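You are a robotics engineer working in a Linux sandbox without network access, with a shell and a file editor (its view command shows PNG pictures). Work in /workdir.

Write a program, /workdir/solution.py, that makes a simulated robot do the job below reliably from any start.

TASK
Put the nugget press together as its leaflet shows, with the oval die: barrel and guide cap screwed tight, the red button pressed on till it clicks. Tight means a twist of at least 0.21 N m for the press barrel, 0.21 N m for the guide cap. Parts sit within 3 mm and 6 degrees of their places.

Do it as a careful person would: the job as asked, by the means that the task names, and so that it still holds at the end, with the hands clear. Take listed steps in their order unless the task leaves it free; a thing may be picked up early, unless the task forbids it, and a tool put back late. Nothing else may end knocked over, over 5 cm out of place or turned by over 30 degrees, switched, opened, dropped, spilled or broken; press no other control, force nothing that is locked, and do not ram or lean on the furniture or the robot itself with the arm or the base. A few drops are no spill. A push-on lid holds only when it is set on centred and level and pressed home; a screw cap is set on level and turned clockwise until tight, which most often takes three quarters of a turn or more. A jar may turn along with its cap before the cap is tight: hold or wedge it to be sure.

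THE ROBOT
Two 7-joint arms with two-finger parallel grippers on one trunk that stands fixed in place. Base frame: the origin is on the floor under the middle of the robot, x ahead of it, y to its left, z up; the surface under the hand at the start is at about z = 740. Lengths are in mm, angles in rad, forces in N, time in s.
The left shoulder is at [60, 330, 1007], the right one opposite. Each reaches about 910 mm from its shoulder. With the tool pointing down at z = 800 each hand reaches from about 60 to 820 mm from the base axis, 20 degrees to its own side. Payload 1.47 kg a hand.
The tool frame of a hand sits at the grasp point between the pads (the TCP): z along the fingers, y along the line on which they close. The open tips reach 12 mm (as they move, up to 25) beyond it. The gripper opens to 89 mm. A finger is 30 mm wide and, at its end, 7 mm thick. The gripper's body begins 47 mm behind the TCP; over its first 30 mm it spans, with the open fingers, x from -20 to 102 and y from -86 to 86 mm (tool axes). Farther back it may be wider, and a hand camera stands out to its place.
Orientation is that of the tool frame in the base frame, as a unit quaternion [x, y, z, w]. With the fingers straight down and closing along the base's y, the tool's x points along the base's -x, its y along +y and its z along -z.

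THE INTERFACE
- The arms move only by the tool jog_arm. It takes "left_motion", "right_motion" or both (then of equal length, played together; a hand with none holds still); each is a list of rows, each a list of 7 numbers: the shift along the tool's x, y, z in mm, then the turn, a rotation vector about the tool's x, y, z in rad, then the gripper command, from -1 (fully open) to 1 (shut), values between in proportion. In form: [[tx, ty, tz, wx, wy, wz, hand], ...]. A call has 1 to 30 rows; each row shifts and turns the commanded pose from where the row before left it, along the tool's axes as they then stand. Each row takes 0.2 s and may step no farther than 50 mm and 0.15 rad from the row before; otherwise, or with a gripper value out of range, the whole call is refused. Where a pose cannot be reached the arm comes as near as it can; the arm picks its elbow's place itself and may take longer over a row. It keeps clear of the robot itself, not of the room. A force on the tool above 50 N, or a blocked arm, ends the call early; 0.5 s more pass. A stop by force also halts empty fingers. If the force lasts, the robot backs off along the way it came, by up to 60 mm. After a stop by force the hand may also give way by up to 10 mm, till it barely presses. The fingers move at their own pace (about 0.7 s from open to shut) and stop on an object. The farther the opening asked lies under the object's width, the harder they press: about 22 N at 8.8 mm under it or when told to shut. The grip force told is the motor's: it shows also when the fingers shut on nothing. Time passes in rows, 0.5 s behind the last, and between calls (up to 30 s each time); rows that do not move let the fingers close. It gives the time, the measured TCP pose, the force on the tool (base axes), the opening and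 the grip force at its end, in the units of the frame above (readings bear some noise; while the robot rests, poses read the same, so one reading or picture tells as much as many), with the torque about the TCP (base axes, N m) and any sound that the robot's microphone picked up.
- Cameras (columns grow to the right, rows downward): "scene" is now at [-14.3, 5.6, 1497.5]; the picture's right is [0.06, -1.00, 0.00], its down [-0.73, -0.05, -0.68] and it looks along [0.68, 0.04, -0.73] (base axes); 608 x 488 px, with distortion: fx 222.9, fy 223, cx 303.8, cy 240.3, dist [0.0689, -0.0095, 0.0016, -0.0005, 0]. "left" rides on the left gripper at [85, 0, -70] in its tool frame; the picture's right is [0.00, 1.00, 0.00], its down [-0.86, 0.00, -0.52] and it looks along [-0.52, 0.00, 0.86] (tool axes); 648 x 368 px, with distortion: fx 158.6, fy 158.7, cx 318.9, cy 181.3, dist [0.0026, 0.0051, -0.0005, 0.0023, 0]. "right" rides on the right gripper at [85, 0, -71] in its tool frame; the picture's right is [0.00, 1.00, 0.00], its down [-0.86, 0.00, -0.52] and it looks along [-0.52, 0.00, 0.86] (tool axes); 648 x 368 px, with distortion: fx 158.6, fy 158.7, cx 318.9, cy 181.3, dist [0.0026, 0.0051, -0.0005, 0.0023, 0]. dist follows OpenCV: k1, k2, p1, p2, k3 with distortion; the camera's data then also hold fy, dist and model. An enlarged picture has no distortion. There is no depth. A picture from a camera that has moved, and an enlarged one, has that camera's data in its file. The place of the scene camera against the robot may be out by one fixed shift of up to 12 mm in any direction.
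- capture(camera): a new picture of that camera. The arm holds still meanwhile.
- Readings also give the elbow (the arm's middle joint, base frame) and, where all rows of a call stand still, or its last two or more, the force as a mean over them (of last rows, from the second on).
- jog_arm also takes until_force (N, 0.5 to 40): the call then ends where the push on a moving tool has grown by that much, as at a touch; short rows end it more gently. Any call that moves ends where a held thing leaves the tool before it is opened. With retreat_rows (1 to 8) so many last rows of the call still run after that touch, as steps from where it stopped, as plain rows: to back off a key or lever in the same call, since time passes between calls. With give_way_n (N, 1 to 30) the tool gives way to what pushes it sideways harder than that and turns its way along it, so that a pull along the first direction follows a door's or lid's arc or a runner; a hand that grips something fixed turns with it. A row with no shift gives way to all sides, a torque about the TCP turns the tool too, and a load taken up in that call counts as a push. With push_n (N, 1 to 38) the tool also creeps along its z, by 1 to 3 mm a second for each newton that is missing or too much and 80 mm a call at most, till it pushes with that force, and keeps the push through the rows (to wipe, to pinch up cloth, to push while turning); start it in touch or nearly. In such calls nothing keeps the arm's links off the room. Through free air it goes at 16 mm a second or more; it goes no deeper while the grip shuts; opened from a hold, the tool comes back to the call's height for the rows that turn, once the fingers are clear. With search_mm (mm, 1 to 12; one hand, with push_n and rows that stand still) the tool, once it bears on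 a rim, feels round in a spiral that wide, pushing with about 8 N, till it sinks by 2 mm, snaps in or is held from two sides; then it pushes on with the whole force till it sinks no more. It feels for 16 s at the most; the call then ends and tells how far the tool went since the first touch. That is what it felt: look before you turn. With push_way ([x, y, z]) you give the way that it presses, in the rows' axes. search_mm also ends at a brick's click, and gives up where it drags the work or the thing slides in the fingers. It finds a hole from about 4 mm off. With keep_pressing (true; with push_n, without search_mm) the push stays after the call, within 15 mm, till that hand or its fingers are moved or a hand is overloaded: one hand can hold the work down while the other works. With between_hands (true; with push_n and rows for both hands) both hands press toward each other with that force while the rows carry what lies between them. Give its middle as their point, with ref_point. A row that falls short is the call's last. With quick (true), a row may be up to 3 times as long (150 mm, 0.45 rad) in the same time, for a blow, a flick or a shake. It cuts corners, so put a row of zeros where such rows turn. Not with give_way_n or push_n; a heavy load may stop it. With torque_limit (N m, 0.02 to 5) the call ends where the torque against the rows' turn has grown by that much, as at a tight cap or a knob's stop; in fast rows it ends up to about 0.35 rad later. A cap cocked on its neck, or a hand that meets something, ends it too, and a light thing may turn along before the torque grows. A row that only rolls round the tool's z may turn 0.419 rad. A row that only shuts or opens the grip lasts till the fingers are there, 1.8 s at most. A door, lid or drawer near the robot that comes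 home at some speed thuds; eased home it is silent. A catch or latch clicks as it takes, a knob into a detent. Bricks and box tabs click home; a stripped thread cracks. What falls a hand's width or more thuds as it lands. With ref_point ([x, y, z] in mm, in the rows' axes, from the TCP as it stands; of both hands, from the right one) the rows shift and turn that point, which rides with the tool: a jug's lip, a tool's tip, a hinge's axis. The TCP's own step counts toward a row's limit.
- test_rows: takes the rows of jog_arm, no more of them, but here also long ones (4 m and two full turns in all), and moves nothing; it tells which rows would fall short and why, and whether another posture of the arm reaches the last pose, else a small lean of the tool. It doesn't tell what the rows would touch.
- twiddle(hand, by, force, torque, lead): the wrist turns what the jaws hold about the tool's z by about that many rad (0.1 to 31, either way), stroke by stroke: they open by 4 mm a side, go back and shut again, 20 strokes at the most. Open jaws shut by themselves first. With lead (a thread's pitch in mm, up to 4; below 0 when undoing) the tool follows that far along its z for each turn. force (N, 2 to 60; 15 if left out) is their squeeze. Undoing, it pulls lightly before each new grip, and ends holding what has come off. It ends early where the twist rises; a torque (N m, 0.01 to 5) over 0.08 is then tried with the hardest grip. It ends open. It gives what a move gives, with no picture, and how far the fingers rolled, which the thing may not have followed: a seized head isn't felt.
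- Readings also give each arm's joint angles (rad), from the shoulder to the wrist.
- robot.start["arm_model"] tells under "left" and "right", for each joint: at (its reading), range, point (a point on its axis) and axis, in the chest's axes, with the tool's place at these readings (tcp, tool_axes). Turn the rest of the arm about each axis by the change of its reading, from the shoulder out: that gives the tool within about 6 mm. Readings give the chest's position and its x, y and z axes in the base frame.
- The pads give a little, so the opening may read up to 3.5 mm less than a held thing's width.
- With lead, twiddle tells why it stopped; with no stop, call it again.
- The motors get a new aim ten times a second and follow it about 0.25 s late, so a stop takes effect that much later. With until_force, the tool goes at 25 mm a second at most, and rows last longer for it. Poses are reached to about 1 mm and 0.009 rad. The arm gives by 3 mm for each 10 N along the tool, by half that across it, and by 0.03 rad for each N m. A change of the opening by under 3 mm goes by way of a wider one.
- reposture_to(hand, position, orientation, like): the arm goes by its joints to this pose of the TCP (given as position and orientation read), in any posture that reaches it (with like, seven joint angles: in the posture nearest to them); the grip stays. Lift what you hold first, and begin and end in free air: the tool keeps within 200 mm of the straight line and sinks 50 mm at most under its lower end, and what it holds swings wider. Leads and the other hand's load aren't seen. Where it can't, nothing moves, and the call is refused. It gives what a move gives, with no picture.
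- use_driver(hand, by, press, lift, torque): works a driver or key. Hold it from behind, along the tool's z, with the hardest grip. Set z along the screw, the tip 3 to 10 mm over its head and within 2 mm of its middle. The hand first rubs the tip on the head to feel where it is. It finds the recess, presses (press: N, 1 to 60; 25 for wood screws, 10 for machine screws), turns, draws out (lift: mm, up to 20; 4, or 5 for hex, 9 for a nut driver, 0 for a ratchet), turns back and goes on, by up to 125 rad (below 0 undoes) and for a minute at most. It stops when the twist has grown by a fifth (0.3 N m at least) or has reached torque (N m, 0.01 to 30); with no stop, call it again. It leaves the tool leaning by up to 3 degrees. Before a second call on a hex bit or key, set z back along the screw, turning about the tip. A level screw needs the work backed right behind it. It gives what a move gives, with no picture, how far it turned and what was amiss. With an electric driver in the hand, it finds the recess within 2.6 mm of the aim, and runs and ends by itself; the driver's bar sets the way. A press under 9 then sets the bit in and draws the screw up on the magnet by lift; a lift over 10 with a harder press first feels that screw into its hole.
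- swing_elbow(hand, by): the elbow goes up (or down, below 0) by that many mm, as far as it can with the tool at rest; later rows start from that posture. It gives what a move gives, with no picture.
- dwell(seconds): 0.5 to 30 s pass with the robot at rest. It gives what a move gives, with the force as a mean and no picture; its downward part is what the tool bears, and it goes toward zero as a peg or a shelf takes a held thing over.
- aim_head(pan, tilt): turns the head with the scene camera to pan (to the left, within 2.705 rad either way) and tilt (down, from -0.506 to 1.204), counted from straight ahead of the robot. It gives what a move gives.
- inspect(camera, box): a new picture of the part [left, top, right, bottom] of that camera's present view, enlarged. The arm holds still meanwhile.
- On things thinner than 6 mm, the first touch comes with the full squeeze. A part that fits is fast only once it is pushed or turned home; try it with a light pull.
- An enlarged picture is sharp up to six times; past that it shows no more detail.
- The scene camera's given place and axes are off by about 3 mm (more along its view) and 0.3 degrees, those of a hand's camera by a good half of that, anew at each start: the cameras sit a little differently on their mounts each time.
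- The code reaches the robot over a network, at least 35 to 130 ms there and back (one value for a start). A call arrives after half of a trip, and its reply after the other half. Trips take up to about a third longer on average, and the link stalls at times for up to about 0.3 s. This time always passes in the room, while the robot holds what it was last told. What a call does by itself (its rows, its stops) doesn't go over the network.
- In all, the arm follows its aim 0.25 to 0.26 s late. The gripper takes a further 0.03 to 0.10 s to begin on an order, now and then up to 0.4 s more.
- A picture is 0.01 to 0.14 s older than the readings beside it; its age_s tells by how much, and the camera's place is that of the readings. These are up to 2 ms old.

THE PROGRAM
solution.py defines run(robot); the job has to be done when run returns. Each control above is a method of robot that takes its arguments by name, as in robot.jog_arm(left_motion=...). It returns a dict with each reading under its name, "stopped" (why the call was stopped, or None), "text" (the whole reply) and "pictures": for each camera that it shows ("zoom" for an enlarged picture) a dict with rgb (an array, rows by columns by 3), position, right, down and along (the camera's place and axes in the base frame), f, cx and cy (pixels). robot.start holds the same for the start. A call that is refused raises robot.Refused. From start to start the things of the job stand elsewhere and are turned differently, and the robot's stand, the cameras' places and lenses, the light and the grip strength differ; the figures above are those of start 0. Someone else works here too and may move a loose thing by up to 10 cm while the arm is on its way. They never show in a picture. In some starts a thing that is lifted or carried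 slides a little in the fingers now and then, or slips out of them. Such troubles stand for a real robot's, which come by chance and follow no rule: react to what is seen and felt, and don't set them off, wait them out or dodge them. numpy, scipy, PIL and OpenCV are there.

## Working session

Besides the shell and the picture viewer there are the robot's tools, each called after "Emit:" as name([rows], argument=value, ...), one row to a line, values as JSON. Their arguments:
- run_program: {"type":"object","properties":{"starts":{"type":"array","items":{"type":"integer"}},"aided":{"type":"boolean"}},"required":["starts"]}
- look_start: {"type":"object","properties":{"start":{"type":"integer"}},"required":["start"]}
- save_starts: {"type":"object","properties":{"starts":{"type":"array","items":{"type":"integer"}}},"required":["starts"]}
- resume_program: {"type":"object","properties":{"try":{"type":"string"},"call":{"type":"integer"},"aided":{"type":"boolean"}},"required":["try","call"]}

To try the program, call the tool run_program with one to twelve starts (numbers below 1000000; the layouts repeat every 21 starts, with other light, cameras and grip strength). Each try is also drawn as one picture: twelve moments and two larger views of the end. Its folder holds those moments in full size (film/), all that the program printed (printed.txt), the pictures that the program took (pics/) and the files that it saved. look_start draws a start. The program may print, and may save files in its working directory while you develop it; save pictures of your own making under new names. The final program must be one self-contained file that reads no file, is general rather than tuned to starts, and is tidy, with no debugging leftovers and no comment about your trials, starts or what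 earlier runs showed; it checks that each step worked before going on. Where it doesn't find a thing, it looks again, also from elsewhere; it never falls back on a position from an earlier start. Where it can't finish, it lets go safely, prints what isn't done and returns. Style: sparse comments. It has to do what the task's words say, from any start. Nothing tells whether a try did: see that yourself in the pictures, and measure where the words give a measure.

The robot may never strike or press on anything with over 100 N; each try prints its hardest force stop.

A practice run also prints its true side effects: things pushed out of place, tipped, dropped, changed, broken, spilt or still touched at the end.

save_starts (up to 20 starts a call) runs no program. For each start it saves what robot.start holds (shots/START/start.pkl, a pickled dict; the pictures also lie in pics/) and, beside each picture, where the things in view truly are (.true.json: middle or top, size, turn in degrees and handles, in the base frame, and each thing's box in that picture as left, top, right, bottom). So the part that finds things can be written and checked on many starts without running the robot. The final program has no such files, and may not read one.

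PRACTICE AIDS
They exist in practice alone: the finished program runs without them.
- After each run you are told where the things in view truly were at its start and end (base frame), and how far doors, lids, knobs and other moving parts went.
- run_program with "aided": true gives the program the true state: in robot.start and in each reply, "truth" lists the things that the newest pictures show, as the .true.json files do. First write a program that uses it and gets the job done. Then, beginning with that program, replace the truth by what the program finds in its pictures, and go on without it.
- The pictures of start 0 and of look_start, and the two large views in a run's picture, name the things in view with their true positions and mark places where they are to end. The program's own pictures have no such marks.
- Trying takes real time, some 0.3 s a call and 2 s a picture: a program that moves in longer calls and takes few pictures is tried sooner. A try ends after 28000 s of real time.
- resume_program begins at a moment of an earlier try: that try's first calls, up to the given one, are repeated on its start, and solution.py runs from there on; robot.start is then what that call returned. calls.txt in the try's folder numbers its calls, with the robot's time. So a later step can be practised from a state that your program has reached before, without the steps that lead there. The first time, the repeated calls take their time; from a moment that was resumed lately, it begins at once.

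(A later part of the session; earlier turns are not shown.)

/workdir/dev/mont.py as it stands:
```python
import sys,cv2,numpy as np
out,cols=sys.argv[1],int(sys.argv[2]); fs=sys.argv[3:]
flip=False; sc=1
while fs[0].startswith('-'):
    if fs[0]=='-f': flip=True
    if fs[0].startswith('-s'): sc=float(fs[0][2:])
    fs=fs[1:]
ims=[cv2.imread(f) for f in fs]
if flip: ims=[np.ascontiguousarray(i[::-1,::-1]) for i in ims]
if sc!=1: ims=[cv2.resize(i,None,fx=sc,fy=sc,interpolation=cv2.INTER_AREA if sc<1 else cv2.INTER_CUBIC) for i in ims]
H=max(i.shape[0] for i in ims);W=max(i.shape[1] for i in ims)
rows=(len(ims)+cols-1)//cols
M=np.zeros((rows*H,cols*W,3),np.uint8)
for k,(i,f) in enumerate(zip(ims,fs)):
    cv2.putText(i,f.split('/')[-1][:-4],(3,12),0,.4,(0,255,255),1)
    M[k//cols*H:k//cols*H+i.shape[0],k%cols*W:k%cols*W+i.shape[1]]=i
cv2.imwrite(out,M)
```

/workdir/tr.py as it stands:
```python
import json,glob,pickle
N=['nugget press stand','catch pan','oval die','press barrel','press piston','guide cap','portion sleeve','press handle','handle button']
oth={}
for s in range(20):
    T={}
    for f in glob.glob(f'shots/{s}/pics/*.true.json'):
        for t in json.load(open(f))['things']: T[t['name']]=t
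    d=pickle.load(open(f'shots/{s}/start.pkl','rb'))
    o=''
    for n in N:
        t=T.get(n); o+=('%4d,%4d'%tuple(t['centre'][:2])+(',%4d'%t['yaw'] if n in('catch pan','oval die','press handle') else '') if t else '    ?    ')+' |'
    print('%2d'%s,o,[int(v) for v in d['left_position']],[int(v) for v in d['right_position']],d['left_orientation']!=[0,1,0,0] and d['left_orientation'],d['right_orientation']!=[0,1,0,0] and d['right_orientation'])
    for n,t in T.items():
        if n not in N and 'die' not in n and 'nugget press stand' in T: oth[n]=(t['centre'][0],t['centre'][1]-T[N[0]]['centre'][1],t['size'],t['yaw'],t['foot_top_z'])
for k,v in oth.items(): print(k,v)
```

```bash
cd /workdir; cat dev/S.py; cat dev/lib0.py
```

```text
# loads src/*.py into one namespace for offline tests
import glob,sys,json,time
sys.path.insert(0,'/workdir/dev')
for _f in sorted(glob.glob('/workdir/src/*.py')):
    exec(compile(open(_f).read(),_f,'exec'),globals())
from util import L,load,grid
np.set_printoptions(precision=2,suppress=True,linewidth=170)
def P(pose): return np.r_[place(pose),heading(pose),tilt(pose)]
def overlay(view,items,s=2,crop=None,flip=True,gain=1.0,others=True):
    im=cv2.resize(np.clip(view.rgb[:,:,::-1]*gain,0,255).astype(np.uint8),None,fx=s,fy=s,interpolation=cv2.INTER_CUBIC)
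    allu=[]
    for k,(thing,pose) in enumerate(items):
        pts,uv,n=view.outline(thing,pose,[it for j,it in enumerate(items) if j!=k] if others else ())
        if not len(pts): continue
        sc=view.scale(pts.mean(0))
        miss,clear=view.nearest_edges(uv,n,max(1.5,.5*sc))
        for q,m,c in zip((uv+.5)*s-.5,miss,clear):
            col=(0,255,0) if c>.4 and abs(m)<max(.8,.3*sc) else (255,0,255)
            cv2.circle(im,(int(round(q[0]*8)),int(round(q[1]*8))),7,col,-1,cv2.LINE_AA,3)
        allu.append(uv*s)
    if crop and allu:
        u=np.vstack(allu); c=(u.min(0)+u.max(0))/2
        x0=int(np.clip(c[0]-crop[0]/2,0,max(0,im.shape[1]-crop[0])));y0=int(np.clip(c[1]-crop[1]/2,0,max(0,im.shape[0]-crop[1])))
        im=im[y0:y0+crop[1],x0:x0+crop[0]]
    return np.ascontiguousarray(im[::-1,::-1]) if flip and view.camera!='scene' else np.ascontiguousarray(im)
CAMT=np.eye(4); CAMT[:3,3]=85,0,-70; CAMT[:3,:3]=Rotation.from_matrix(np.c_[[0,1,0],[-.856,0,-.517],[-.517,0,.856]]).as_matrix()
def tcp(r,h):
    T=shift(*r[h+'_position']); T[:3,:3]=Rotation.from_quat(r[h+'_orientation']).as_matrix(); return T
GREY=np.array((135,132,122),np.float32)
def V(run,n,cam,err=np.eye(4),grey=GREY,opening=89):
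    # old pictures without readings: start 0 only, stated pose minus its world offset
    p=L(run,n); C=camera_pose(p)
    if cam=='scene': return View(p,cam,C,err,grey)
    T=shift(*{'left':(-.3,-1.25,.3),'right':(1.05,.1,.05)}[cam])@C@inv(CAMT)
    v=View(p,cam,T@CAMT,err,grey,[(T,opening)]); return v
def logviews(st,run=14):
    import pickle; out=[]
    for h,r,p in pickle.load(open(f'/workdir/runs/{run:03d}_start{st}/log.pkl','rb')):
        if r[h+'_position'][0]<562 and abs(abs(r[h+'_position'][1])-50)<3: continue
        out.append(View(p,h+str(st),tcp(r,h)@CAMT,np.eye(4),GREY,[(tcp(r,h),89)]))
    return out
import numpy as np, cv2, pickle
from scipy.spatial.transform import Rotation as Rot
np.set_printoptions(precision=2,suppress=True,linewidth=160)
DOWN=np.diag([-1.,1,-1])
def Rz(a): return Rot.from_euler('z',a,degrees=True).as_matrix()
def Ry(a): return Rot.from_euler('y',a,degrees=True).as_matrix()
def Rx(a): return Rot.from_euler('x',a,degrees=True).as_matrix()
def project(pic,P):
    d=np.atleast_2d(P)-pic['position']
    x,y,z=d@pic['right'],d@pic['down'],d@pic['along']
    x,y=x/z,y/z
    if pic.get('dist') is not None:
        k1,k2,p1,p2,k3=pic['dist']; r2=x*x+y*y; s=1+k1*r2+k2*r2**2+k3*r2**3
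        x,y=x*s+2*p1*x*y+p2*(r2+2*x*x),y*s+p1*(r2+2*y*y)+2*p2*x*y
    return np.stack([pic['cx']+pic['f']*x,pic['cy']+pic.get('fy',pic['f'])*y],-1)
class Bot:
    def __init__(s,robot):
        s.r=robot; s.last=robot.start
        s.grip={'left':-1.,'right':-1.}
    def pose(s,h):
        return np.array(s.last[h+'_position'],float),Rot.from_quat(s.last[h+'_orientation']).as_matrix()
    def call(s,name,**kw):
        r=getattr(s.r,name)(**kw)
        if 'left_position' in r: s.last=r
        return r
    def rows(s,h,p,R,step=40,rot=0.14,start=None,n=None):
        p0,R0=start or s.pose(h)
        w=Rot.from_matrix(R0.T@R).as_rotvec(); d=np.array(p,float)-p0
        n=n or max(1,int(np.ceil(max(np.linalg.norm(d)/step,np.linalg.norm(w)/rot))))
        out=[]
        for i in range(n):
            Ri=R0@Rot.from_rotvec(w*i/n).as_matrix()
            out.append([*map(float,Ri.T@d/n),*map(float,w/n),s.grip[h]])
        return out
    def go(s,h,p,R=None,step=40,rot=0.14,**kw):
        if R is None: R=s.pose(h)[1]
        rows=s.rows(h,p,R,step,rot)
        for i in range(0,len(rows),30):
            r=s.call('jog_arm',**{h+'_motion':rows[i:i+30]},**kw)
            if r['stopped']: break
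        q,Q=s.pose(h)
        print('go',h,np.array(p,float),'->',q,'rot err %.3f'%np.linalg.norm(Rot.from_matrix(Q.T@R).as_rotvec()),'F',r[h+'_contact_force'],'T',r[h+'_wrist_torque'],'w',r[h+'_grip_width'],r['stopped'])
        return r
    def width(s,h,w,n=1):
        s.grip[h]=float(np.clip(1-2*w/89,-1,1))
        r=s.call('jog_arm',**{h+'_motion':[[0,0,0,0,0,0,s.grip[h]]]*n})
        print('width',h,w,'->',r[h+'_grip_width'],r[h+'_grip_force'],'F',r[h+'_contact_force'],'T',r[h+'_wrist_torque'],r[h+'_position'])
        return r
    def cam(s,h):
        return s.r.capture(camera=h)['pictures'][h]
    def zoom(s,h,P,rad,pic=None):
        pic=pic or s.cam(h)
        uv=project(pic,P)[0]; d=(np.array(P)-pic['position'])@pic['along']
        H,W=pic['rgb'].shape[:2]
        b=rad*pic['f']/d; a=b*W/H
        box=[max(0,uv[0]-a),max(0,uv[1]-b),min(W,uv[0]+a),min(H,uv[1]+b)]
        return s.r.inspect(camera=h,box=[int(v) for v in box])['pictures']['zoom']
CAM=np.array([85.,0,-70])
def viewpose(P,dist,elev,az=0,off=31.1):
    # hand camera at dist from P, elev degrees above level; P is seen 'off' degrees from the tool axis
    d=Rz(az)@np.array([np.cos(np.radians(elev)),0,-np.sin(np.radians(elev))])
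    R=Rz(az)@Ry(-(90-elev-off))@DOWN
    return np.array(P)-d*dist-R@CAM,R
def tool(az,lean): return Rz(az)@Ry(-lean)@np.diag([1.,-1,-1])
SH={'left':np.array([60,330,1007.]),'right':np.array([60,-330,1007.])}
def stretch(h,p,R):
    z=R[:,2]; d=SH[h]-(np.array(p)-246.8*z); a=d@z
    return np.hypot(a,np.linalg.norm(d-a*z)-76)
def tipdepth(w): return np.interp(w,[0,20,40,60,75,89],[25,25,23.5,20,16.5,12])
def corner(w,az,lean):
    # lower pad corner from TCP
    return tool(az,lean)@np.array([-15,0,tipdepth(w)])
def truth(b,cam='scene',names=None):
    r=b.r.capture(camera=cam)
    T={t['name']:t for t in r.get('truth',[])}
    for n in names or []:
        t=T.get(n); print('  T',n,t and (t['centre'],t['yaw'],t['tilt'],t['foot_top_z']))
    return T
def extra(r):
    keep=[l for l in r['text'].split('\n') if not l.startswith(('stopped in row','clock','left_','right_','chest','head','left joints','right joints'))]
    if keep: print('   >>',keep)
def fine(b,h,p,R):
    b.go(h,p,R); 
    for i in range(2):
        if np.linalg.norm(b.pose(h)[0]-p)<.6: break
        b.go(h,p,R)
def dw(b,h):
    r=b.call('dwell',seconds=1); print('  dwell',r[h+'_position'],r[h+'_contact_force'],r[h+'_wrist_torque'],r[h+'_grip_width'],r[h+'_grip_force']); return r
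LIKE=[0.19,-0.3,0.0,2.4,0.2,0.5,-0.3]
def home(b,h):
    s=1 if h=='left' else -1
    r=b.call('reposture_to',hand=h,position=[500,s*290,980],orientation=[float(v) for v in Rot.from_matrix(tool(-s*15,20)).as_quat()],like=LIKE)
    print('home',h,r[h+'_position'],r[h+'_joint angles'],r['clock']); extra(r)
class Bot2(Bot):
    def __init__(s,robot):
        super().__init__(robot); s.cmd={h:s.pose(h) for h in SH}
        for h in SH: s.grip[h]=1. if s.last[h+'_grip_force']>5 else 1-2*s.last[h+'_grip_width']/89
        s.grip={h:float(np.clip(g,-1,1)) for h,g in s.grip.items()}
    def go(s,h,p,R=None,step=40,rot=0.14,say=False,**kw):
        if R is None: R=s.cmd[h][1]
        p=np.array(p,float); p0,R0=s.cmd[h]
        rows=s.rows(h,p,R,step,rot,start=s.cmd[h])
        for i in range(0,len(rows),30):
            r=s.call('jog_arm',**{h+'_motion':rows[i:i+30]},**kw)
            if r['stopped']: break
        q,Q=s.pose(h); s.cmd[h]=(p,R)
        if r['stopped']:
            d=p-p0; s.cmd[h]=(p0+d*np.clip((q-p0)@d/(d@d+1e-9),0,1),R)
        if 'push_n' in kw: s.cmd[h]=(q,R)
        if say or r['stopped'] or kw or np.linalg.norm(q-p)>3:
            print('go',h[0],p,'->',q,'F',r[h+'_contact_force'],'T',r[h+'_wrist_torque'],'w',r[h+'_grip_width'],(r['stopped'] or '')[:18])
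            extra(r)
        return r
    def fine(s,h,p,R=None):
        s.go(h,p,R)
        for i in range(3):
            e=p-s.pose(h)[0]
            if np.linalg.norm(e)<.6: break
            s.go(h,s.cmd[h][0]+e*.8)
        print('fine',h[0],p,'err',s.pose(h)[0]-p,i)
    def rel(s,h,d,**kw): return s.go(h,s.cmd[h][0]+d,**kw)
    def turn(s,h,c,deg,dz=0,rot=.08,**kw):
        p0,R0=s.cmd[h]; n=int(np.ceil(abs(np.radians(deg))/rot)); rows=[]; p,R=p0,R0
        c=np.array([c[0],c[1],0])
        for i in range(1,n+1):
            Q=Rz(deg*i/n); p1=c+Q@(p0-c)+[0,0,dz*i/n]; R1=Q@R0
            rows.append([*map(float,R.T@(p1-p)),*map(float,Rot.from_matrix(R.T@R1).as_rotvec()),s.grip[h]]); p,R=p1,R1
        r=s.call('jog_arm',**{h+'_motion':rows},**kw); s.cmd[h]=(p,R)
        q,Q=s.pose(h); a=np.degrees(Rot.from_matrix(Q@R0.T).as_rotvec()[2])
        if r['stopped'] or 'push_n' in kw or 'give_way_n' in kw: s.cmd[h]=(q,Rz(a)@R0)
        print('turn %.0f got %.1f'%(deg,a),q,'F',r[h+'_contact_force'],'T',r[h+'_wrist_torque'],'w',r[h+'_grip_width']); extra(r)
        return r
```

```bash
cd /workdir; ls runs; ls runs/014_start0 runs/014_start0/pics | head -60; cat dev/t1.py; cat dev/util.py; python tr.py | head -60
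```

```text
002_start0
003_start0
004_start0
005_start0
006_start0
007_start0
008_start0
009_start0
010_start0
011_start0
012_start0
013_start0
014_start0
014_start2
runs/014_start0:
calls.txt
film
film.png
log.pkl
pics
printed.txt
solution.py

runs/014_start0/pics:
000_left.json
000_left.png
000_right.json
000_right.png
000_scene.json
000_scene.png
005_left.json
005_left.png
006_zoom.json
006_zoom.png
009_left.json
009_left.png
010_zoom.json
010_zoom.png
015_right.json
015_right.png
016_zoom.json
016_zoom.png
020_right.json
020_right.png
021_zoom.json
021_zoom.png
032_left.json
032_left.png
033_zoom.json
033_zoom.png
037_left.json
037_left.png
038_zoom.json
038_zoom.png
042_left.json
042_left.png
043_zoom.json
043_zoom.png
046_left.json
046_left.png
047_zoom.json
047_zoom.png
051_left.json
051_left.png
052_zoom.json
052_zoom.png
056_left.json
056_left.png
057_zoom.json
057_zoom.png
060_left.json
060_left.png
061_zoom.json
061_zoom.png
def run(robot):
    b=Bot2(robot); log=[]
    ring=np.array([723,30,790.])
    def view(h,P,az,lean,up,back,rad,near=False):
        R=tool(az,lean); u=Rz(az)@[1,0,0]
        if near: R=Rz(az)@Ry(-lean)@DOWN
        b.go(h,np.array(P)+[0,0,up]-back*u,R); r=b.call('dwell',seconds=1); p=b.zoom(h,P,rad)
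        log.append((h,{k:v for k,v in r.items() if k not in('pictures','truth')},p))
    b.go('right',[400,-400,1050])
    view('left',ring,0,45,130,80,80,True); view('left',ring,-30,50,110,80,80,True)
    b.go('left',[400,400,1050],DOWN)
    view('right',ring,0,45,130,80,80,True); view('right',ring,30,50,110,80,80,True)
    b.go('right',[400,-400,1050],DOWN)
    for h,s in (('left',1),('right',-1)):
        home(b,h); b.cmd[h]=(np.array([500,s*290,980.]),tool(-s*15,20)); b.go(h,[400,s*480,1000])
    for h,s in (('left',1),('right',-1)):
        view(h,ring,-25*s,35,200,120,80); view(h,ring,25*s,35,95,10,70); view(h,ring,-25*s,35,70,0,70); view(h,ring,-75*s,35,95,10,70);view(h,ring,-25*s,55,90,90,70)
        view(h,ring,25*s,35,95,10,70); view(h,ring,-25*s,35,70,0,70); view(h,ring,-25*s,35,90,0,70); view(h,ring,-25*s,35,70,0,70);view(h,ring,-25*s,25,90,10,70); view(h,ring,-25*s,45,70,10,70)
        b.go(h,[560,s*50,900],tool(-s*15,20))
        for w in (89,60,40,20,10):
            b.width(h,w); r=b.call('dwell',seconds=1)
            log.append((h,{k:v for k,v in r.items() if k not in('pictures','truth')},robot.inspect(camera=h,box=[219,150,419,264])['pictures']['zoom']))
        b.width(h,89)
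        b.go(h,[400,s*480,1000],tool(-s*15,20))
    pickle.dump(log,open('log.pkl','wb'))
import sys,json,cv2,numpy as np,glob
sys.path.insert(0,'/workdir/dev')
from lib0 import project,Rz,Ry,Rx,Rot
np.set_printoptions(precision=2,suppress=True,linewidth=160)
def load(f):
    f=f.replace('.png','')
    p={k:(np.array(v,float) if isinstance(v,list) else v) for k,v in json.load(open(f+'.json')).items()}
    p['rgb']=cv2.imread(f+'.png')[:,:,::-1].copy(); p['name']=f
    return p
def L(run,n): return load(glob.glob(f'/workdir/runs/{run:03d}_*/pics/{n:03d}_*.png')[0])
def ray(p,u,v,flip=True):
    H,W=p['rgb'].shape[:2]
    if flip: u,v=W-1-u%W,H-1-v%H
    d=p['along']+p['right']*(u-p['cx'])/p['f']+p['down']*(v-p['cy'])/p.get('fy',p['f'])
    return d/np.linalg.norm(d)
def bp(p,u,v,val,ax=2,flip=True):
    d=ray(p,u,v,flip); return p['position']+d*(val-p['position'][ax])/d[ax]
def tri(*a,flip=True):
    A=0;b=0
    for p,u,v in a:
        d=ray(p,u,v,flip); M=np.eye(3)-np.outer(d,d); A=A+M; b=b+M@p['position']
    return np.linalg.solve(A,b)
def circ(c,r,z,n=90):
    a=np.linspace(0,2*np.pi,n); return np.stack([c[0]+r*np.cos(a),c[1]+r*np.sin(a),0*a+z],1)
def draw(p,curves,s=2,flip=True,gain=1.0,dots=False):
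    im=cv2.resize(np.clip(p['rgb'][:,:,::-1]*gain,0,255).astype(np.uint8),None,fx=s,fy=s,interpolation=cv2.INTER_CUBIC)
    for c in curves:
        uv=(project(p,c)+.5)*s-.5
        if dots:
            for q in uv: cv2.circle(im,(int(round(q[0])),int(round(q[1]))),1,(255,255,0),-1)
        else: cv2.polylines(im,[np.round(uv*16).astype(np.int32)],False,(255,255,0),1,cv2.LINE_AA,4)
    return np.ascontiguousarray(im[::-1,::-1]) if flip else im
def grid(ims,cols,f='/tmp/m.png'):
    H=max(i.shape[0] for i in ims);W=max(i.shape[1] for i in ims)
    M=np.zeros(((len(ims)+cols-1)//cols*H,cols*W,3),np.uint8)
    for k,i in enumerate(ims): M[k//cols*H:k//cols*H+i.shape[0],k%cols*W:k%cols*W+i.shape[1]]=i
    cv2.imwrite(f,M)
 0  713,  30 | 722,-132, -93 | 608, 189, -57 | 704, 158 | 735, 253 | 584, -89 | 559,-181 | 691,-207,  -6 | 603,-159 | [445, 126, 1018] [425, -183, 1078] False False
 1  713, -70 | 707,-238,-103 | 566,  51, -75 | 688,  49 | 709, 159 | 555,-185 | 535, -34 | 571,-277, -21 | 711,-328 | [490, 88, 1092] [408, -218, 1079] False False
 2  713,  30 | 727,-127, -97 | 558, 139, -74 | 727, 156 | 711, 241 | 577,  14 | 559,-132 | 725,-212,  -4 | 637,-132 | [442, 133, 1018] [412, -209, 1074] False False
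 3     ?     | 720,-112, -86 | 582, 164, -86 | 729, 156 | 736, 255 | 581, -19 | 721,-189 | 581,-235,-168 | 599,  67 | [415, 203, 1080] [405, -223, 1055] False False
 4     ?     | 721,-213, -92 | 589,  35, -59 | 552, -83 | 696,  60 | 597,-221 | 613,-323 | 777,-307,   1 | 525,-265 | [388, 47, 1084] [418, -327, 1073] False False
 5     ?     | 701,   2, -85 | 569, 220, -74 | 699, 255 | 676, 353 | 589,   6 | 516,  -8 | 655, -73,   6 | 597, 102 | [391, 247, 1094] [377, -105, 1070] False False
 6     ?     | 669,-102, -91 | 593, 189, -77 | 734, 161 | 708, 250 | 525,  -3 | 608, 117 | 736,-231, 168 | 757,-131 | [357, 161, 1100] [362, -148, 1087] False False
 7  713,  80 | 708, -64, -93 | 601, 234, -49 | 581,  75 | 706, 265 | 554, -42 | 556,-107 | 734,-171, -36 | 620, -91 | [466, 223, 1032] [435, -157, 1047] False [0.0, 1.0, 0.0, 0.001]
 8  713, -70 | 691,-203,-104 | 577,  33, -78 | 742,  61 | 734, 143 | 567, -88 | 636,-303 | 720,-308,  -6 | 586,-156 | [380, 94, 1075] [437, -252, 1016] False False
 9     ?     | 685,-130, -68 | 598, 137, -70 | 715, 157 | 721, 251 | 544,-158 | 546,  39 | 638,-231,-170 | 590, -75 | [461, 654, 991] [409, -216, 1088] False [-0.001, 1.0, 0.0, 0.0]
10  713,  30 | 683,-111, -76 | 593, 129, -70 | 688, 171 | 758, 252 | 565, -89 | 543, -20 | 694,-196,   4 | 815,-231 | [444, 129, 1036] [365, -141, 1092] False False
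11     ?     | 723,-107, -81 | 600, 163, -56 | 575,  36 | 725, 249 | 590,-121 | 758, 145 | 713,-203,   2 | 613,-233 | [378, 100, 1066] [401, -230, 1064] False False
12  713, -20 | 730,-151, -92 | 584, 105, -63 | 706,  99 | 674, 182 | 586,-101 | 513, -21 | 680,-260,-168 | 540,-174 | [436, 153, 1060] [419, -194, 1048] False [0.0, 1.0, 0.0, 0.001]
13  713,  30 | 689, -95, -89 | 597, 153, -67 | 691, 151 | 727, 242 | 684,-189 | 812,-234 | 576,  36,  35 | 619,-195 | [470, 253, 1016] [433, -162, 1037] [-0.001, 1.0, 0.0, 0.001] False
14  713, -70 | 719,-212, -89 | 629,  55, -72 | 582, -80 | 728,  87 | 553,-181 | 636,-220 | 722,-306,-163 | 542,-267 | [443, 133, 1001] [427, -320, 1034] False [-0.001, 1.0, 0.0, 0.0]
15  713,  30 | 730,-128, -88 | 595, 180, -60 | 738, 157 | 728, 243 | 571,  -2 | 643,-154 | 724,-203,-174 | 549,-199 | [420, 194, 1024] [411, -212, 1065] False False
16  713, -70 | 706,-199, -86 | 580,  62, -72 | 539, -61 | 713, 128 | 581,-173 | 605, -92 | 711,-282,  -3 | 623,-281 | [451, 102, 999] [365, -284, 1094] False [-0.001, 1.0, 0.0, 0.0]
17  713,  30 | 697,-133, -91 | 598, 137, -70 | 572,  18 | 719, 168 | 551,-104 | 528, 134 | 656,-227, 179 | 564,-208 | [432, 164, 1041] [465, -275, 1018] False False
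18  713,  30 | 711, -94, -97 | 565, 149, -72 | 721, 171 | 744, 256 | 575,-158 | 564, -53 | 724,-201,  -6 | 612, -48 | [443, 132, 1052] [421, -192, 1081] False False
19     ?     | 678,-207, -88 | 566,  68, -69 | 719,  49 | 694, 158 | 553,-152 | 559, -67 | 664,-277,-180 | 565,-259 | [376, 105, 1065] [393, -243, 1059] False False
party box cover (628.0, -402.0, [313.0, 183.0, 34.0], 0.0, [740.0, 774.0])
enamel pot cover (598.0, 410.0, [116.0, 116.0, 42.0], -90.0, [740.0, 782.0])
gauze strainer (726.0, 332.0, [116.0, 116.0, 24.0], -90.0, [740.0, 764.0])
gold divider (568.0, -567.0, [4.0, 169.0, 44.0], -90.0, [746.0, 790.0])
oil filter pot (723.0, 495.0, [154.0, 113.0, 100.0], -90.0, [740.0, 840.0])
divider holder (568.0, -552.0, [52.0, 100.0, 18.0], -90.0, [740.0, 758.0])
```

View /workdir/start0/pics/000_scene.png

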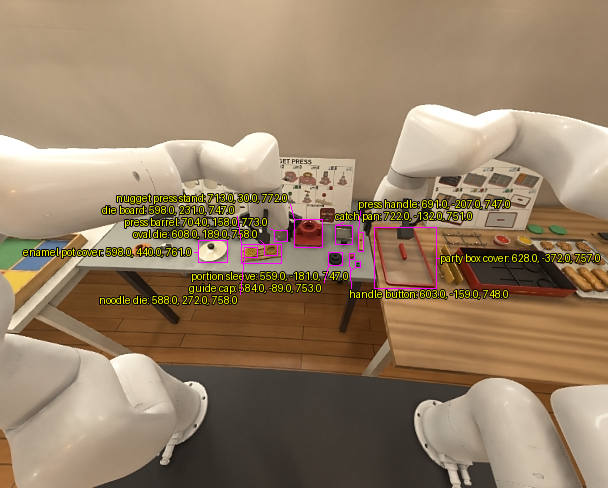

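```bash
cd /workdir; ls runs/011_start0/pics | grep png | head -80; ls runs/012_start0/pics runs/013_start0/pics | grep png; cat runs/011_start0/solution.py | sed -n '/^def run/,$p'; cat runs/010_start0/solution.py | sed -n '/^def run/,$p'
```

```text
318_right.png
319_zoom.png
326_right.png
328_right.png
332_right.png
333_right.png
334_zoom.png
336_right.png
339_right.png
340_right.png
341_zoom.png
346_right.png
347_zoom.png
351_right.png
353_right.png
359_right.png
360_right.png
361_zoom.png
363_right.png
366_right.png
369_right.png
370_right.png
371_zoom.png
376_right.png
377_zoom.png
383_right.png
385_right.png
391_right.png
392_right.png
393_zoom.png
395_right.png
397_right.png
399_right.png
401_right.png
403_right.png
406_right.png
408_right.png
410_right.png
413_right.png
414_right.png
415_zoom.png
394_zoom.png
397_right.png
399_right.png
401_right.png
403_right.png
405_right.png
407_right.png
409_right.png
411_right.png
413_right.png
415_right.png
418_right.png
420_right.png
422_right.png
424_right.png
000_left.png
000_right.png
000_scene.png
006_zoom.png
007_zoom.png
008_zoom.png
011_left.png
012_zoom.png
015_left.png
016_zoom.png
018_left.png
019_zoom.png
022_left.png
023_zoom.png
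025_left.png
026_zoom.png
028_left.png
029_zoom.png
032_left.png
033_zoom.png
035_left.png
036_zoom.png
038_left.png
039_zoom.png
042_left.png
043_zoom.png
045_left.png
046_zoom.png
048_left.png
049_zoom.png
053_right.png
054_zoom.png
057_right.png
058_zoom.png
060_right.png
061_zoom.png
063_right.png
064_zoom.png
067_right.png
068_zoom.png
070_right.png
071_zoom.png
073_right.png
074_zoom.png
077_right.png
078_zoom.png
080_right.png
081_zoom.png
083_right.png
084_zoom.png
087_right.png
088_zoom.png
090_right.png
091_zoom.png
093_right.png
094_zoom.png
096_right.png
097_zoom.png
100_right.png
101_zoom.png
def run(robot):
    b=Bot2(robot)
    ring=np.array([723,30,0])
    def pick(h,c,z,w,az,lean,back=2,wopen=None):
        R=tool(az,lean); u=Rz(az)@[1,0,0]
        off=-corner(w,az,lean)-back*u+[0,0,z]
        p=np.array([c[0],c[1],740])+off
        b.width(h,wopen or w+22); b.go(h,p+[0,0,70],R); b.zoom(h,[c[0],c[1],750],30); b.fine(h,p); b.width(h,0); b.cam(h)
        return off
    h='right'; home(b,h); b.cmd[h]=(np.array([500,-290,980.]),tool(15,20))
    off=pick(h,[559,-181],1.5,18,20,35)
    b.rel(h,[0,0,190],step=20); truth(b,h,['portion sleeve'])
    b.go(h,ring+[0,0,930]+off,step=20); b.fine(h,ring+[0,0,922]+off); truth(b,h,['portion sleeve']); b.zoom(h,ring+[0,0,930],25)
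    b.go(h,ring+[0,0,875]+off,step=2,until_force=3); truth(b,h,['portion sleeve'])
    b.width(h,40); b.rel(h,[0,0,50]);truth(b,h,['portion sleeve']); b.zoom(h,ring+[0,0,910],25)
    b.go(h,[620,-200,950],tool(0,35))
    off=pick(h,[691,-207],1.5,22,-6,35)
    b.rel(h,[0,0,190],step=20); truth(b,h,['press handle'])
    off=Rz(66)@off; R=tool(60,35)
    b.go(h,ring+[0,0,930]+off,R,step=20); b.fine(h,ring+[0,0,922]+off); truth(b,h,['press handle']); b.zoom(h,ring+[0,0,930],45)
    b.go(h,ring+[0,0,890]+off,step=2,until_force=3); truth(b,h,['press handle'])
    b.rel(h,[0,0,.5]); b.turn(h,ring,30); truth(b,h,['press handle']); print(b.last['right_joint angles'])
    b.width(h,45); b.rel(h,[0,-60,30]);truth(b,h,['press handle']); b.zoom(h,ring+[0,0,910],55)
    b.go(h,[620,-200,950],tool(0,35))
    off=pick(h,[603,-159],1.5,21,20,35)
    b.rel(h,[0,0,190],step=20); truth(b,h,['handle button'])
    b.go(h,ring+[0,0,930]+off,step=20); b.fine(h,ring+[0,0,922]+off); truth(b,h,['handle button']); b.zoom(h,ring+[0,0,930],25)
    b.go(h,ring+[0,0,900]+off,step=1,until_force=3); truth(b,h,['handle button'])
    for i in range(7):
        r=b.rel(h,[0,0,-1.5],say=True); truth(b,h,['handle button'])
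    b.width(h,45); b.rel(h,[-30,-20,40]);truth(b,h,['handle button','press handle']); b.zoom(h,ring+[0,0,910],55)
    b.go(h,*viewpose(ring+[0,0,900],200,15,20,-10)[:1],tool(20,70)) if 0 else None
def run(robot):
    b=Bot2(robot); h='left'
    ring=np.array([723,30,0])
    b.width(h,80); b.rel(h,[0,0,100]); home(b,h); b.cmd[h]=(np.array([500,290,980.]),tool(-15,20))
    def pick(h,c,z,w,az,lean,back=2,wopen=None):
        R=tool(az,lean); u=Rz(az)@[1,0,0]
        off=-corner(w,az,lean)-back*u+[0,0,z]
        p=np.array([c[0],c[1],740])+off
        b.width(h,wopen or w+22); b.go(h,p+[0,0,70],R); b.fine(h,p); b.width(h,0); b.cam(h)
        return off
    off=pick(h,[735,253],85,10,-15,30)
    b.rel(h,[0,0,135],step=15); truth(b,h,['press piston'])
    b.go(h,ring+[0,0,875]+off,step=20); b.fine(h,ring+[0,0,866]+off); truth(b,h,['press piston']); b.zoom(h,ring+[0,0,862],45)
    b.go(h,ring+[0,0,790]+off,step=3,until_force=3); truth(b,h,['press piston'])
    b.width(h,40); b.rel(h,[0,0,60]); truth(b,h,['press piston']); b.zoom(h,ring+[0,0,900],45)
    b.go(h,[500,290,980.],tool(-15,20))
    h='right'; home(b,h); b.cmd[h]=(np.array([500,-290,980.]),tool(15,20))
    off=pick(h,[584,-89],1.5,63,20,35)
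    b.rel(h,[0,0,190],step=20); truth(b,h,['guide cap'])
    off=Rz(45)@off; R=tool(65,35)
    b.go(h,ring+[0,0,930]+off,R,step=20); b.fine(h,ring+[0,0,912]+off); truth(b,h,['guide cap']); b.zoom(h,ring+[0,0,930],45)
    b.go(h,ring+[0,0,850]+off,step=2.5,until_force=4); truth(b,h,['guide cap'])
    b.rel(h,[0,0,-1])
    for k in range(10):
        r=b.turn(h,ring,-80,dz=-.7,torque_limit=0.3)
        truth(b,h,['guide cap'])
        if r['stopped']: break
        b.width(h,78); b.turn(h,ring,80,rot=.14); b.width(h,0)
    for lim in (.3,.45,.6):
        r=b.turn(h,ring,-15,rot=.01,torque_limit=lim)
        truth(b,h,['guide cap','press barrel'])
    b.width(h,85); b.rel(h,[0,0,80]); b.go(h,[500,-290,980.],tool(15,20))
```

```bash
cd /workdir; for r in 007 008 009; do echo "=== $r"; cat runs/${r}_start0/solution.py | sed -n '/^def run/,$p'; done; cat runs/009_start0/printed.txt | cut -c1-220 | head -90
```

```text
=== 007
def run(robot):
    b=Bot(robot)
    home(b,'left'); home(b,'right')
    h='right'
    # table probe
    b.width(h,20)
    for lean in (30,45,0):
        fine(b,h,np.array([560,-10,785.]),tool(0,lean))
        r=b.go(h,[560,-10,755],tool(0,lean),step=1,until_force=3); extra(r); dw(b,h)
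        b.go(h,[560,-10,800])
    b.go(h,[600,-100,880],tool(0,30))
    az=-3; R=tool(az,30); u=Rz(az)@[1,0,0]
    tab=np.array([722,-132,0])-51.5*u
    c=tab-10*u+[0,0,743.5]; p=c-corner(28,az,30)
    b.width(h,50)
    b.go(h,p+[0,0,50],R); b.cam(h)
    fine(b,h,p,R); b.cam(h)
    b.width(h,0); b.cam(h); dw(b,h)
    b.go(h,p+[0,0,60],R,step=15); dw(b,h); b.cam(h); truth(b,h,['catch pan'])
    R=tool(0,30); off=(p-[722,-132,740]); off=Rz(3)@off
    b.go(h,np.array([600,-132,800])+off,R,step=20)
    b.go(h,np.array([600,30,800])+off,R,step=20)
    fine(b,h,np.array([605,30,757])+off,R); b.cam(h); truth(b,h,['catch pan'])
    fine(b,h,np.array([660,30,757])+off,R); b.cam(h); truth(b,h,['catch pan'])
    r=b.go(h,np.array([720,30,757])+off,R,step=3,until_force=4); extra(r); dw(b,h); truth(b,h,['catch pan','nugget press stand'])
    r=b.go(h,b.pose(h)[0]+[-1,0,-6],R,step=1,until_force=3); extra(r); dw(b,h)
    b.width(h,50)
    b.go(h,b.pose(h)[0]+[-40,0,60],R)
    truth(b,h,['catch pan','nugget press stand'])
    b.zoom(h,[700,30,770],70)
    print(b.last['right_joint angles'])
    b.go(h,[520,-200,950],tool(0,30))
=== 008
def run(robot):
    b=Bot2(robot); h='left'
    ring=np.array([720.5,30,0])
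    az,lean=13,25; R=tool(az,lean); u=Rz(az)@[1,0,0]
    off=-corner(53,az,lean)-2*u+[0,0,1]
    p=np.array([608,189,755])+off
    b.width(h,70); b.go(h,p+[0,0,60],R); b.fine(h,p); b.width(h,0); b.cam(h)
    b.rel(h,[0,0,90],step=15); truth(b,h,['oval die'])
    off=Rz(-33)@off; R=tool(az-33,lean)
    b.go(h,ring+[0,0,845]+off,R); b.fine(h,ring+[0,0,809]+off); truth(b,h,['oval die']); b.zoom(h,ring+[0,0,804],45)
    b.rel(h,[0,0,-12],step=1,until_force=2); truth(b,h,['oval die'])
    r=b.width(h,62); extra(r); b.rel(h,[0,0,40]); truth(b,h,['oval die']); b.zoom(h,ring+[0,0,804],45)
    az,lean=-15,30; R=tool(az,lean); u=Rz(az)@[1,0,0]
    off=-corner(55,az,lean)-2*u+[0,0,30]
    p=np.array([704,158,740])+off
    b.width(h,80); b.rel(h,[0,0,30]); b.go(h,p+[0,0,80],R); b.fine(h,p); b.width(h,0); b.cam(h)
    b.rel(h,[0,0,85],step=15); truth(b,h,['press barrel'])
    off=Rz(40)@off; R=tool(az+40,lean)
    b.go(h,ring+[0,0,825]+off,R); b.fine(h,ring+[0,0,809]+off); truth(b,h,['press barrel']); b.zoom(h,ring+[0,0,804],55)
    b.rel(h,[0,0,-22],step=1,until_force=4); truth(b,h,['press barrel'])
    for k in range(6):
        r=b.turn(h,ring,-90,torque_limit=0.3,push_n=5,push_way=[float(v) for v in b.cmd[h][1].T@[0,0,-1]])
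        dw(b,h); truth(b,h,['press barrel','oval die','nugget press stand'])
        if r['stopped']: break
        b.width(h,70); b.turn(h,ring,90,rot=.14); b.width(h,0)
=== 009
def run(robot):
    b=Bot2(robot); h='left'
    ring=np.array([723,30,0])
    az,lean=25,30; R=tool(az,lean); u=Rz(az)@[1,0,0]
    off=-corner(55,az,lean)-2*u
    b.width(h,72); b.fine(h,ring+[0,0,832]+off,R); b.width(h,0)
    for k in range(6):
        r=b.turn(h,ring,-90,dz=-.75,torque_limit=0.3)
        dw(b,h); truth(b,h,['press barrel','oval die','nugget press stand'])
        if r['stopped']: break
        b.width(h,72); b.turn(h,ring,90,dz=.75,rot=.14); b.width(h,0)
    for lim in (.3,.5,.7,1.0,1.4):
        r=b.turn(h,ring,-15,rot=.01,torque_limit=lim)
        dw(b,h); truth(b,h,['press barrel','oval die','nugget press stand'])
width left 72 -> 71.6 0.0 F [-0.2, 0.1, -0.1] T [-0.01, 0.03, 0.0] [717.4, 27.5, 848.4]
go l [722.94  32.85 858.42] -> [723.7  29.4 856.9] F [-0.3, 0.0, -0.1] T [-0.01, -0.01, 0.04] w 71.6 
go l [722.78  33.51 858.97] -> [723.7  30.7 858.2] F [-0.2, 0.2, -0.3] T [0.01, 0.01, 0.04] w 71.6 
fine l [723.5   30.23 857.58] err [0.2  0.47 0.62] 2
width left 0 -> 55.9 22.0 F [-0.6, -0.4, 0.6] T [0.02, 0.03, -0.02] [723.8, 30.5, 858.1]
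turn -90 got -90.6 [724.5  26.3 856.9] F [-2.7, -0.3, -0.6] T [-0.05, 0.23, 0.04] w 55.5
  dwell [724.5, 26.3, 856.9] [-4.1, 1.1, 0.7] [-0.05, 0.23, 0.01] 55.5 21.2
  T press barrel ([723.0, 30.0, 830.0], 53.0, 0, [797.0, 863.0])
  T oval die ([723.0, 30.0, 793.0], -95.0, 0, [790.0, 796.0])
  T nugget press stand ([713.0, 30.0, 772.0], -90.0, 0, [740.0, 804.0])
width left 72 -> 72.4 0.1 F [1.1, 0.7, -0.1] T [-0.04, -0.02, -0.06] [727.2, 27.0, 856.8]
turn 90 got 89.8 [723.6  30.1 858.6] F [0.8, -0.3, -0.2] T [0.02, 0.03, 0.02] w 72.4
width left 0 -> 55.3 21.7 F [0.4, 0.4, -0.1] T [-0.04, -0.04, 0.08] [723.4, 30.5, 858.4]
turn -90 got -90.5 [724.5  27.  857. ] F [-7.0, 2.8, 1.9] T [0.1, 0.12, 0.01] w 54.9
  dwell [724.5, 27.0, 857.0] [-6.0, 2.6, 1.9] [0.05, 0.2, 0.04] 54.9 20.6
  T press barrel ([723.0, 30.0, 829.0], -31.0, 0, [796.0, 862.0])
  T oval die ([723.0, 30.0, 793.0], -95.0, 0, [790.0, 796.0])
  T nugget press stand ([713.0, 30.0, 772.0], -90.0, 0, [740.0, 804.0])
width left 72 -> 71.5 0.0 F [0.9, 0.0, 0.3] T [0.01, -0.03, 0.0] [724.5, 26.9, 857.0]
turn 90 got 89.5 [723.6  29.8 857.6] F [0.3, -0.8, 0.7] T [0.02, -0.02, -0.01] w 71.5
width left 0 -> 54.8 21.9 F [-3.9, 2.3, 0.9] T [-0.06, 0.03, -0.03] [723.4, 30.3, 857.5]
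turn -90 got -20.7 [723.6  30.3 857.3] F [-0.3, 0.5, 0.0] T [0.0, -0.02, -0.16] w 54.8
   >> ['stopped in row 5 (left hand): the torque grew by the amount asked; the commanded pose is now the measured one']
  dwell [723.6, 30.3, 857.3] [-0.7, -0.3, -0.6] [-0.01, -0.03, -0.17] 54.8 21.6
  T press barrel ([723.0, 30.0, 829.0], -51.0, 0, [796.0, 862.0])
  T oval die ([723.0, 30.0, 793.0], -95.0, 0, [790.0, 796.0])
  T nugget press stand ([713.0, 30.0, 772.0], -90.0, 0, [740.0, 804.0])
turn -15 got -0.4 [723.6  30.3 857.2] F [-0.3, 0.2, 0.2] T [0.0, 0.04, -0.06] w 54.8
   >> ['stopped in row 4 (left hand): the torque grew by the amount asked; the commanded pose is now the measured one']
  dwell [723.6, 30.3, 857.2] [0.0, 0.0, -0.2] [0.05, -0.03, -0.07] 54.8 22.0
  T press barrel ([723.0, 30.0, 829.0], -52.0, 0, [796.0, 862.0])
  T oval die ([723.0, 30.0, 793.0], -95.0, 0, [790.0, 796.0])
  T nugget press stand ([713.0, 30.0, 772.0], -90.0, 0, [740.0, 804.0])
turn -15 got -8.7 [723.9  30.2 857.2] F [-0.2, -0.7, -0.4] T [0.03, -0.03, 0.01] w 55.2
   >> ['stopped in row 18 (left hand): the torque grew by the amount asked; the commanded pose is now the measured one']
  dwell [723.9, 30.2, 857.2] [0.5, -0.4, 0.0] [-0.02, 0.0, 0.01] 55.2 21.8
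  T press barrel ([723.0, 30.0, 829.0], -60.0, 0, [796.0, 862.0])
  T oval die ([723.0, 30.0, 793.0], -95.0, 0, [790.0, 796.0])
  T nugget press stand ([713.0, 30.0, 772.0], -90.0, 0, [740.0, 804.0])
turn -15 got -14.7 [724.2  29.8 857.2] F [0.9, -1.5, -0.8] T [0.06, -0.02, 0.1] w 55.7
  dwell [724.2, 29.7, 857.2] [0.2, -2.3, -0.9] [0.06, -0.05, 0.16] 55.7 21.4
  T press barrel ([723.0, 30.0, 829.0], -60.0, 0, [796.0, 862.0])
  T oval die ([723.0, 30.0, 793.0], -95.0, 0, [790.0, 796.0])
  T nugget press stand ([713.0, 30.0, 772.0], -90.0, 0, [740.0, 804.0])
turn -15 got -13.8 [724.5  29.5 857.7] F [2.7, -3.2, 0.8] T [-0.08, -0.02, 0.47] w 55.9
  dwell [724.5, 29.5, 857.7] [2.1, -2.9, 0.5] [-0.04, -0.02, 0.48] 55.9 22.0
  T press barrel ([723.0, 30.0, 829.0], -60.0, 0, [796.0, 862.0])
  T oval die ([723.0, 30.0, 793.0], -95.0, 0, [790.0, 796.0])
  T nugget press stand ([713.0, 30.0, 772.0], -90.0, 0, [740.0, 804.0])
turn -15 got -14.3 [723.4  29.7 857.2] F [-0.3, -2.1, 0.0] T [-0.01, 0.02, 0.44] w 54.6
  dwell [723.4, 29.7, 857.2] [0.5, -2.5, -0.3] [-0.04, 0.0, 0.4] 54.6 22.0
  T press barrel ([723.0, 30.0, 829.0], -60.0, 0, [796.0, 862.0])
  T oval die ([723.0, 30.0, 793.0], -95.0, 0, [790.0, 796.0])
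  T nugget press stand ([713.0, 30.0, 772.0], -90.0, 0, [740.0, 804.0])
```

```bash
cd /workdir; python dev/mont.py /tmp/m.png 2 -f runs/011_start0/pics/{318_right,319_zoom,333_right,334_zoom,360_right,415_zoom}.png; cat runs/011_start0/calls.txt | sed -n 1,12p | cut -c1-200; tail -3 runs/011_start0/calls.txt | cut -c1-200
```

```text
1 3.5 s reposture_to
2 6.7 s reposture_to
3 7.8 s jog_arm
4 10.2 s jog_arm
5 10.9 s jog_arm
6 11.7 s jog_arm
7 16.2 s jog_arm
8 17.7 s dwell
9 18.6 s jog_arm
10 19.7 s jog_arm
11 20.4 s jog_arm
12 21.1 s jog_arm
365 483.9 s capture
366 483.9 s capture
367 484.0 s inspect
```

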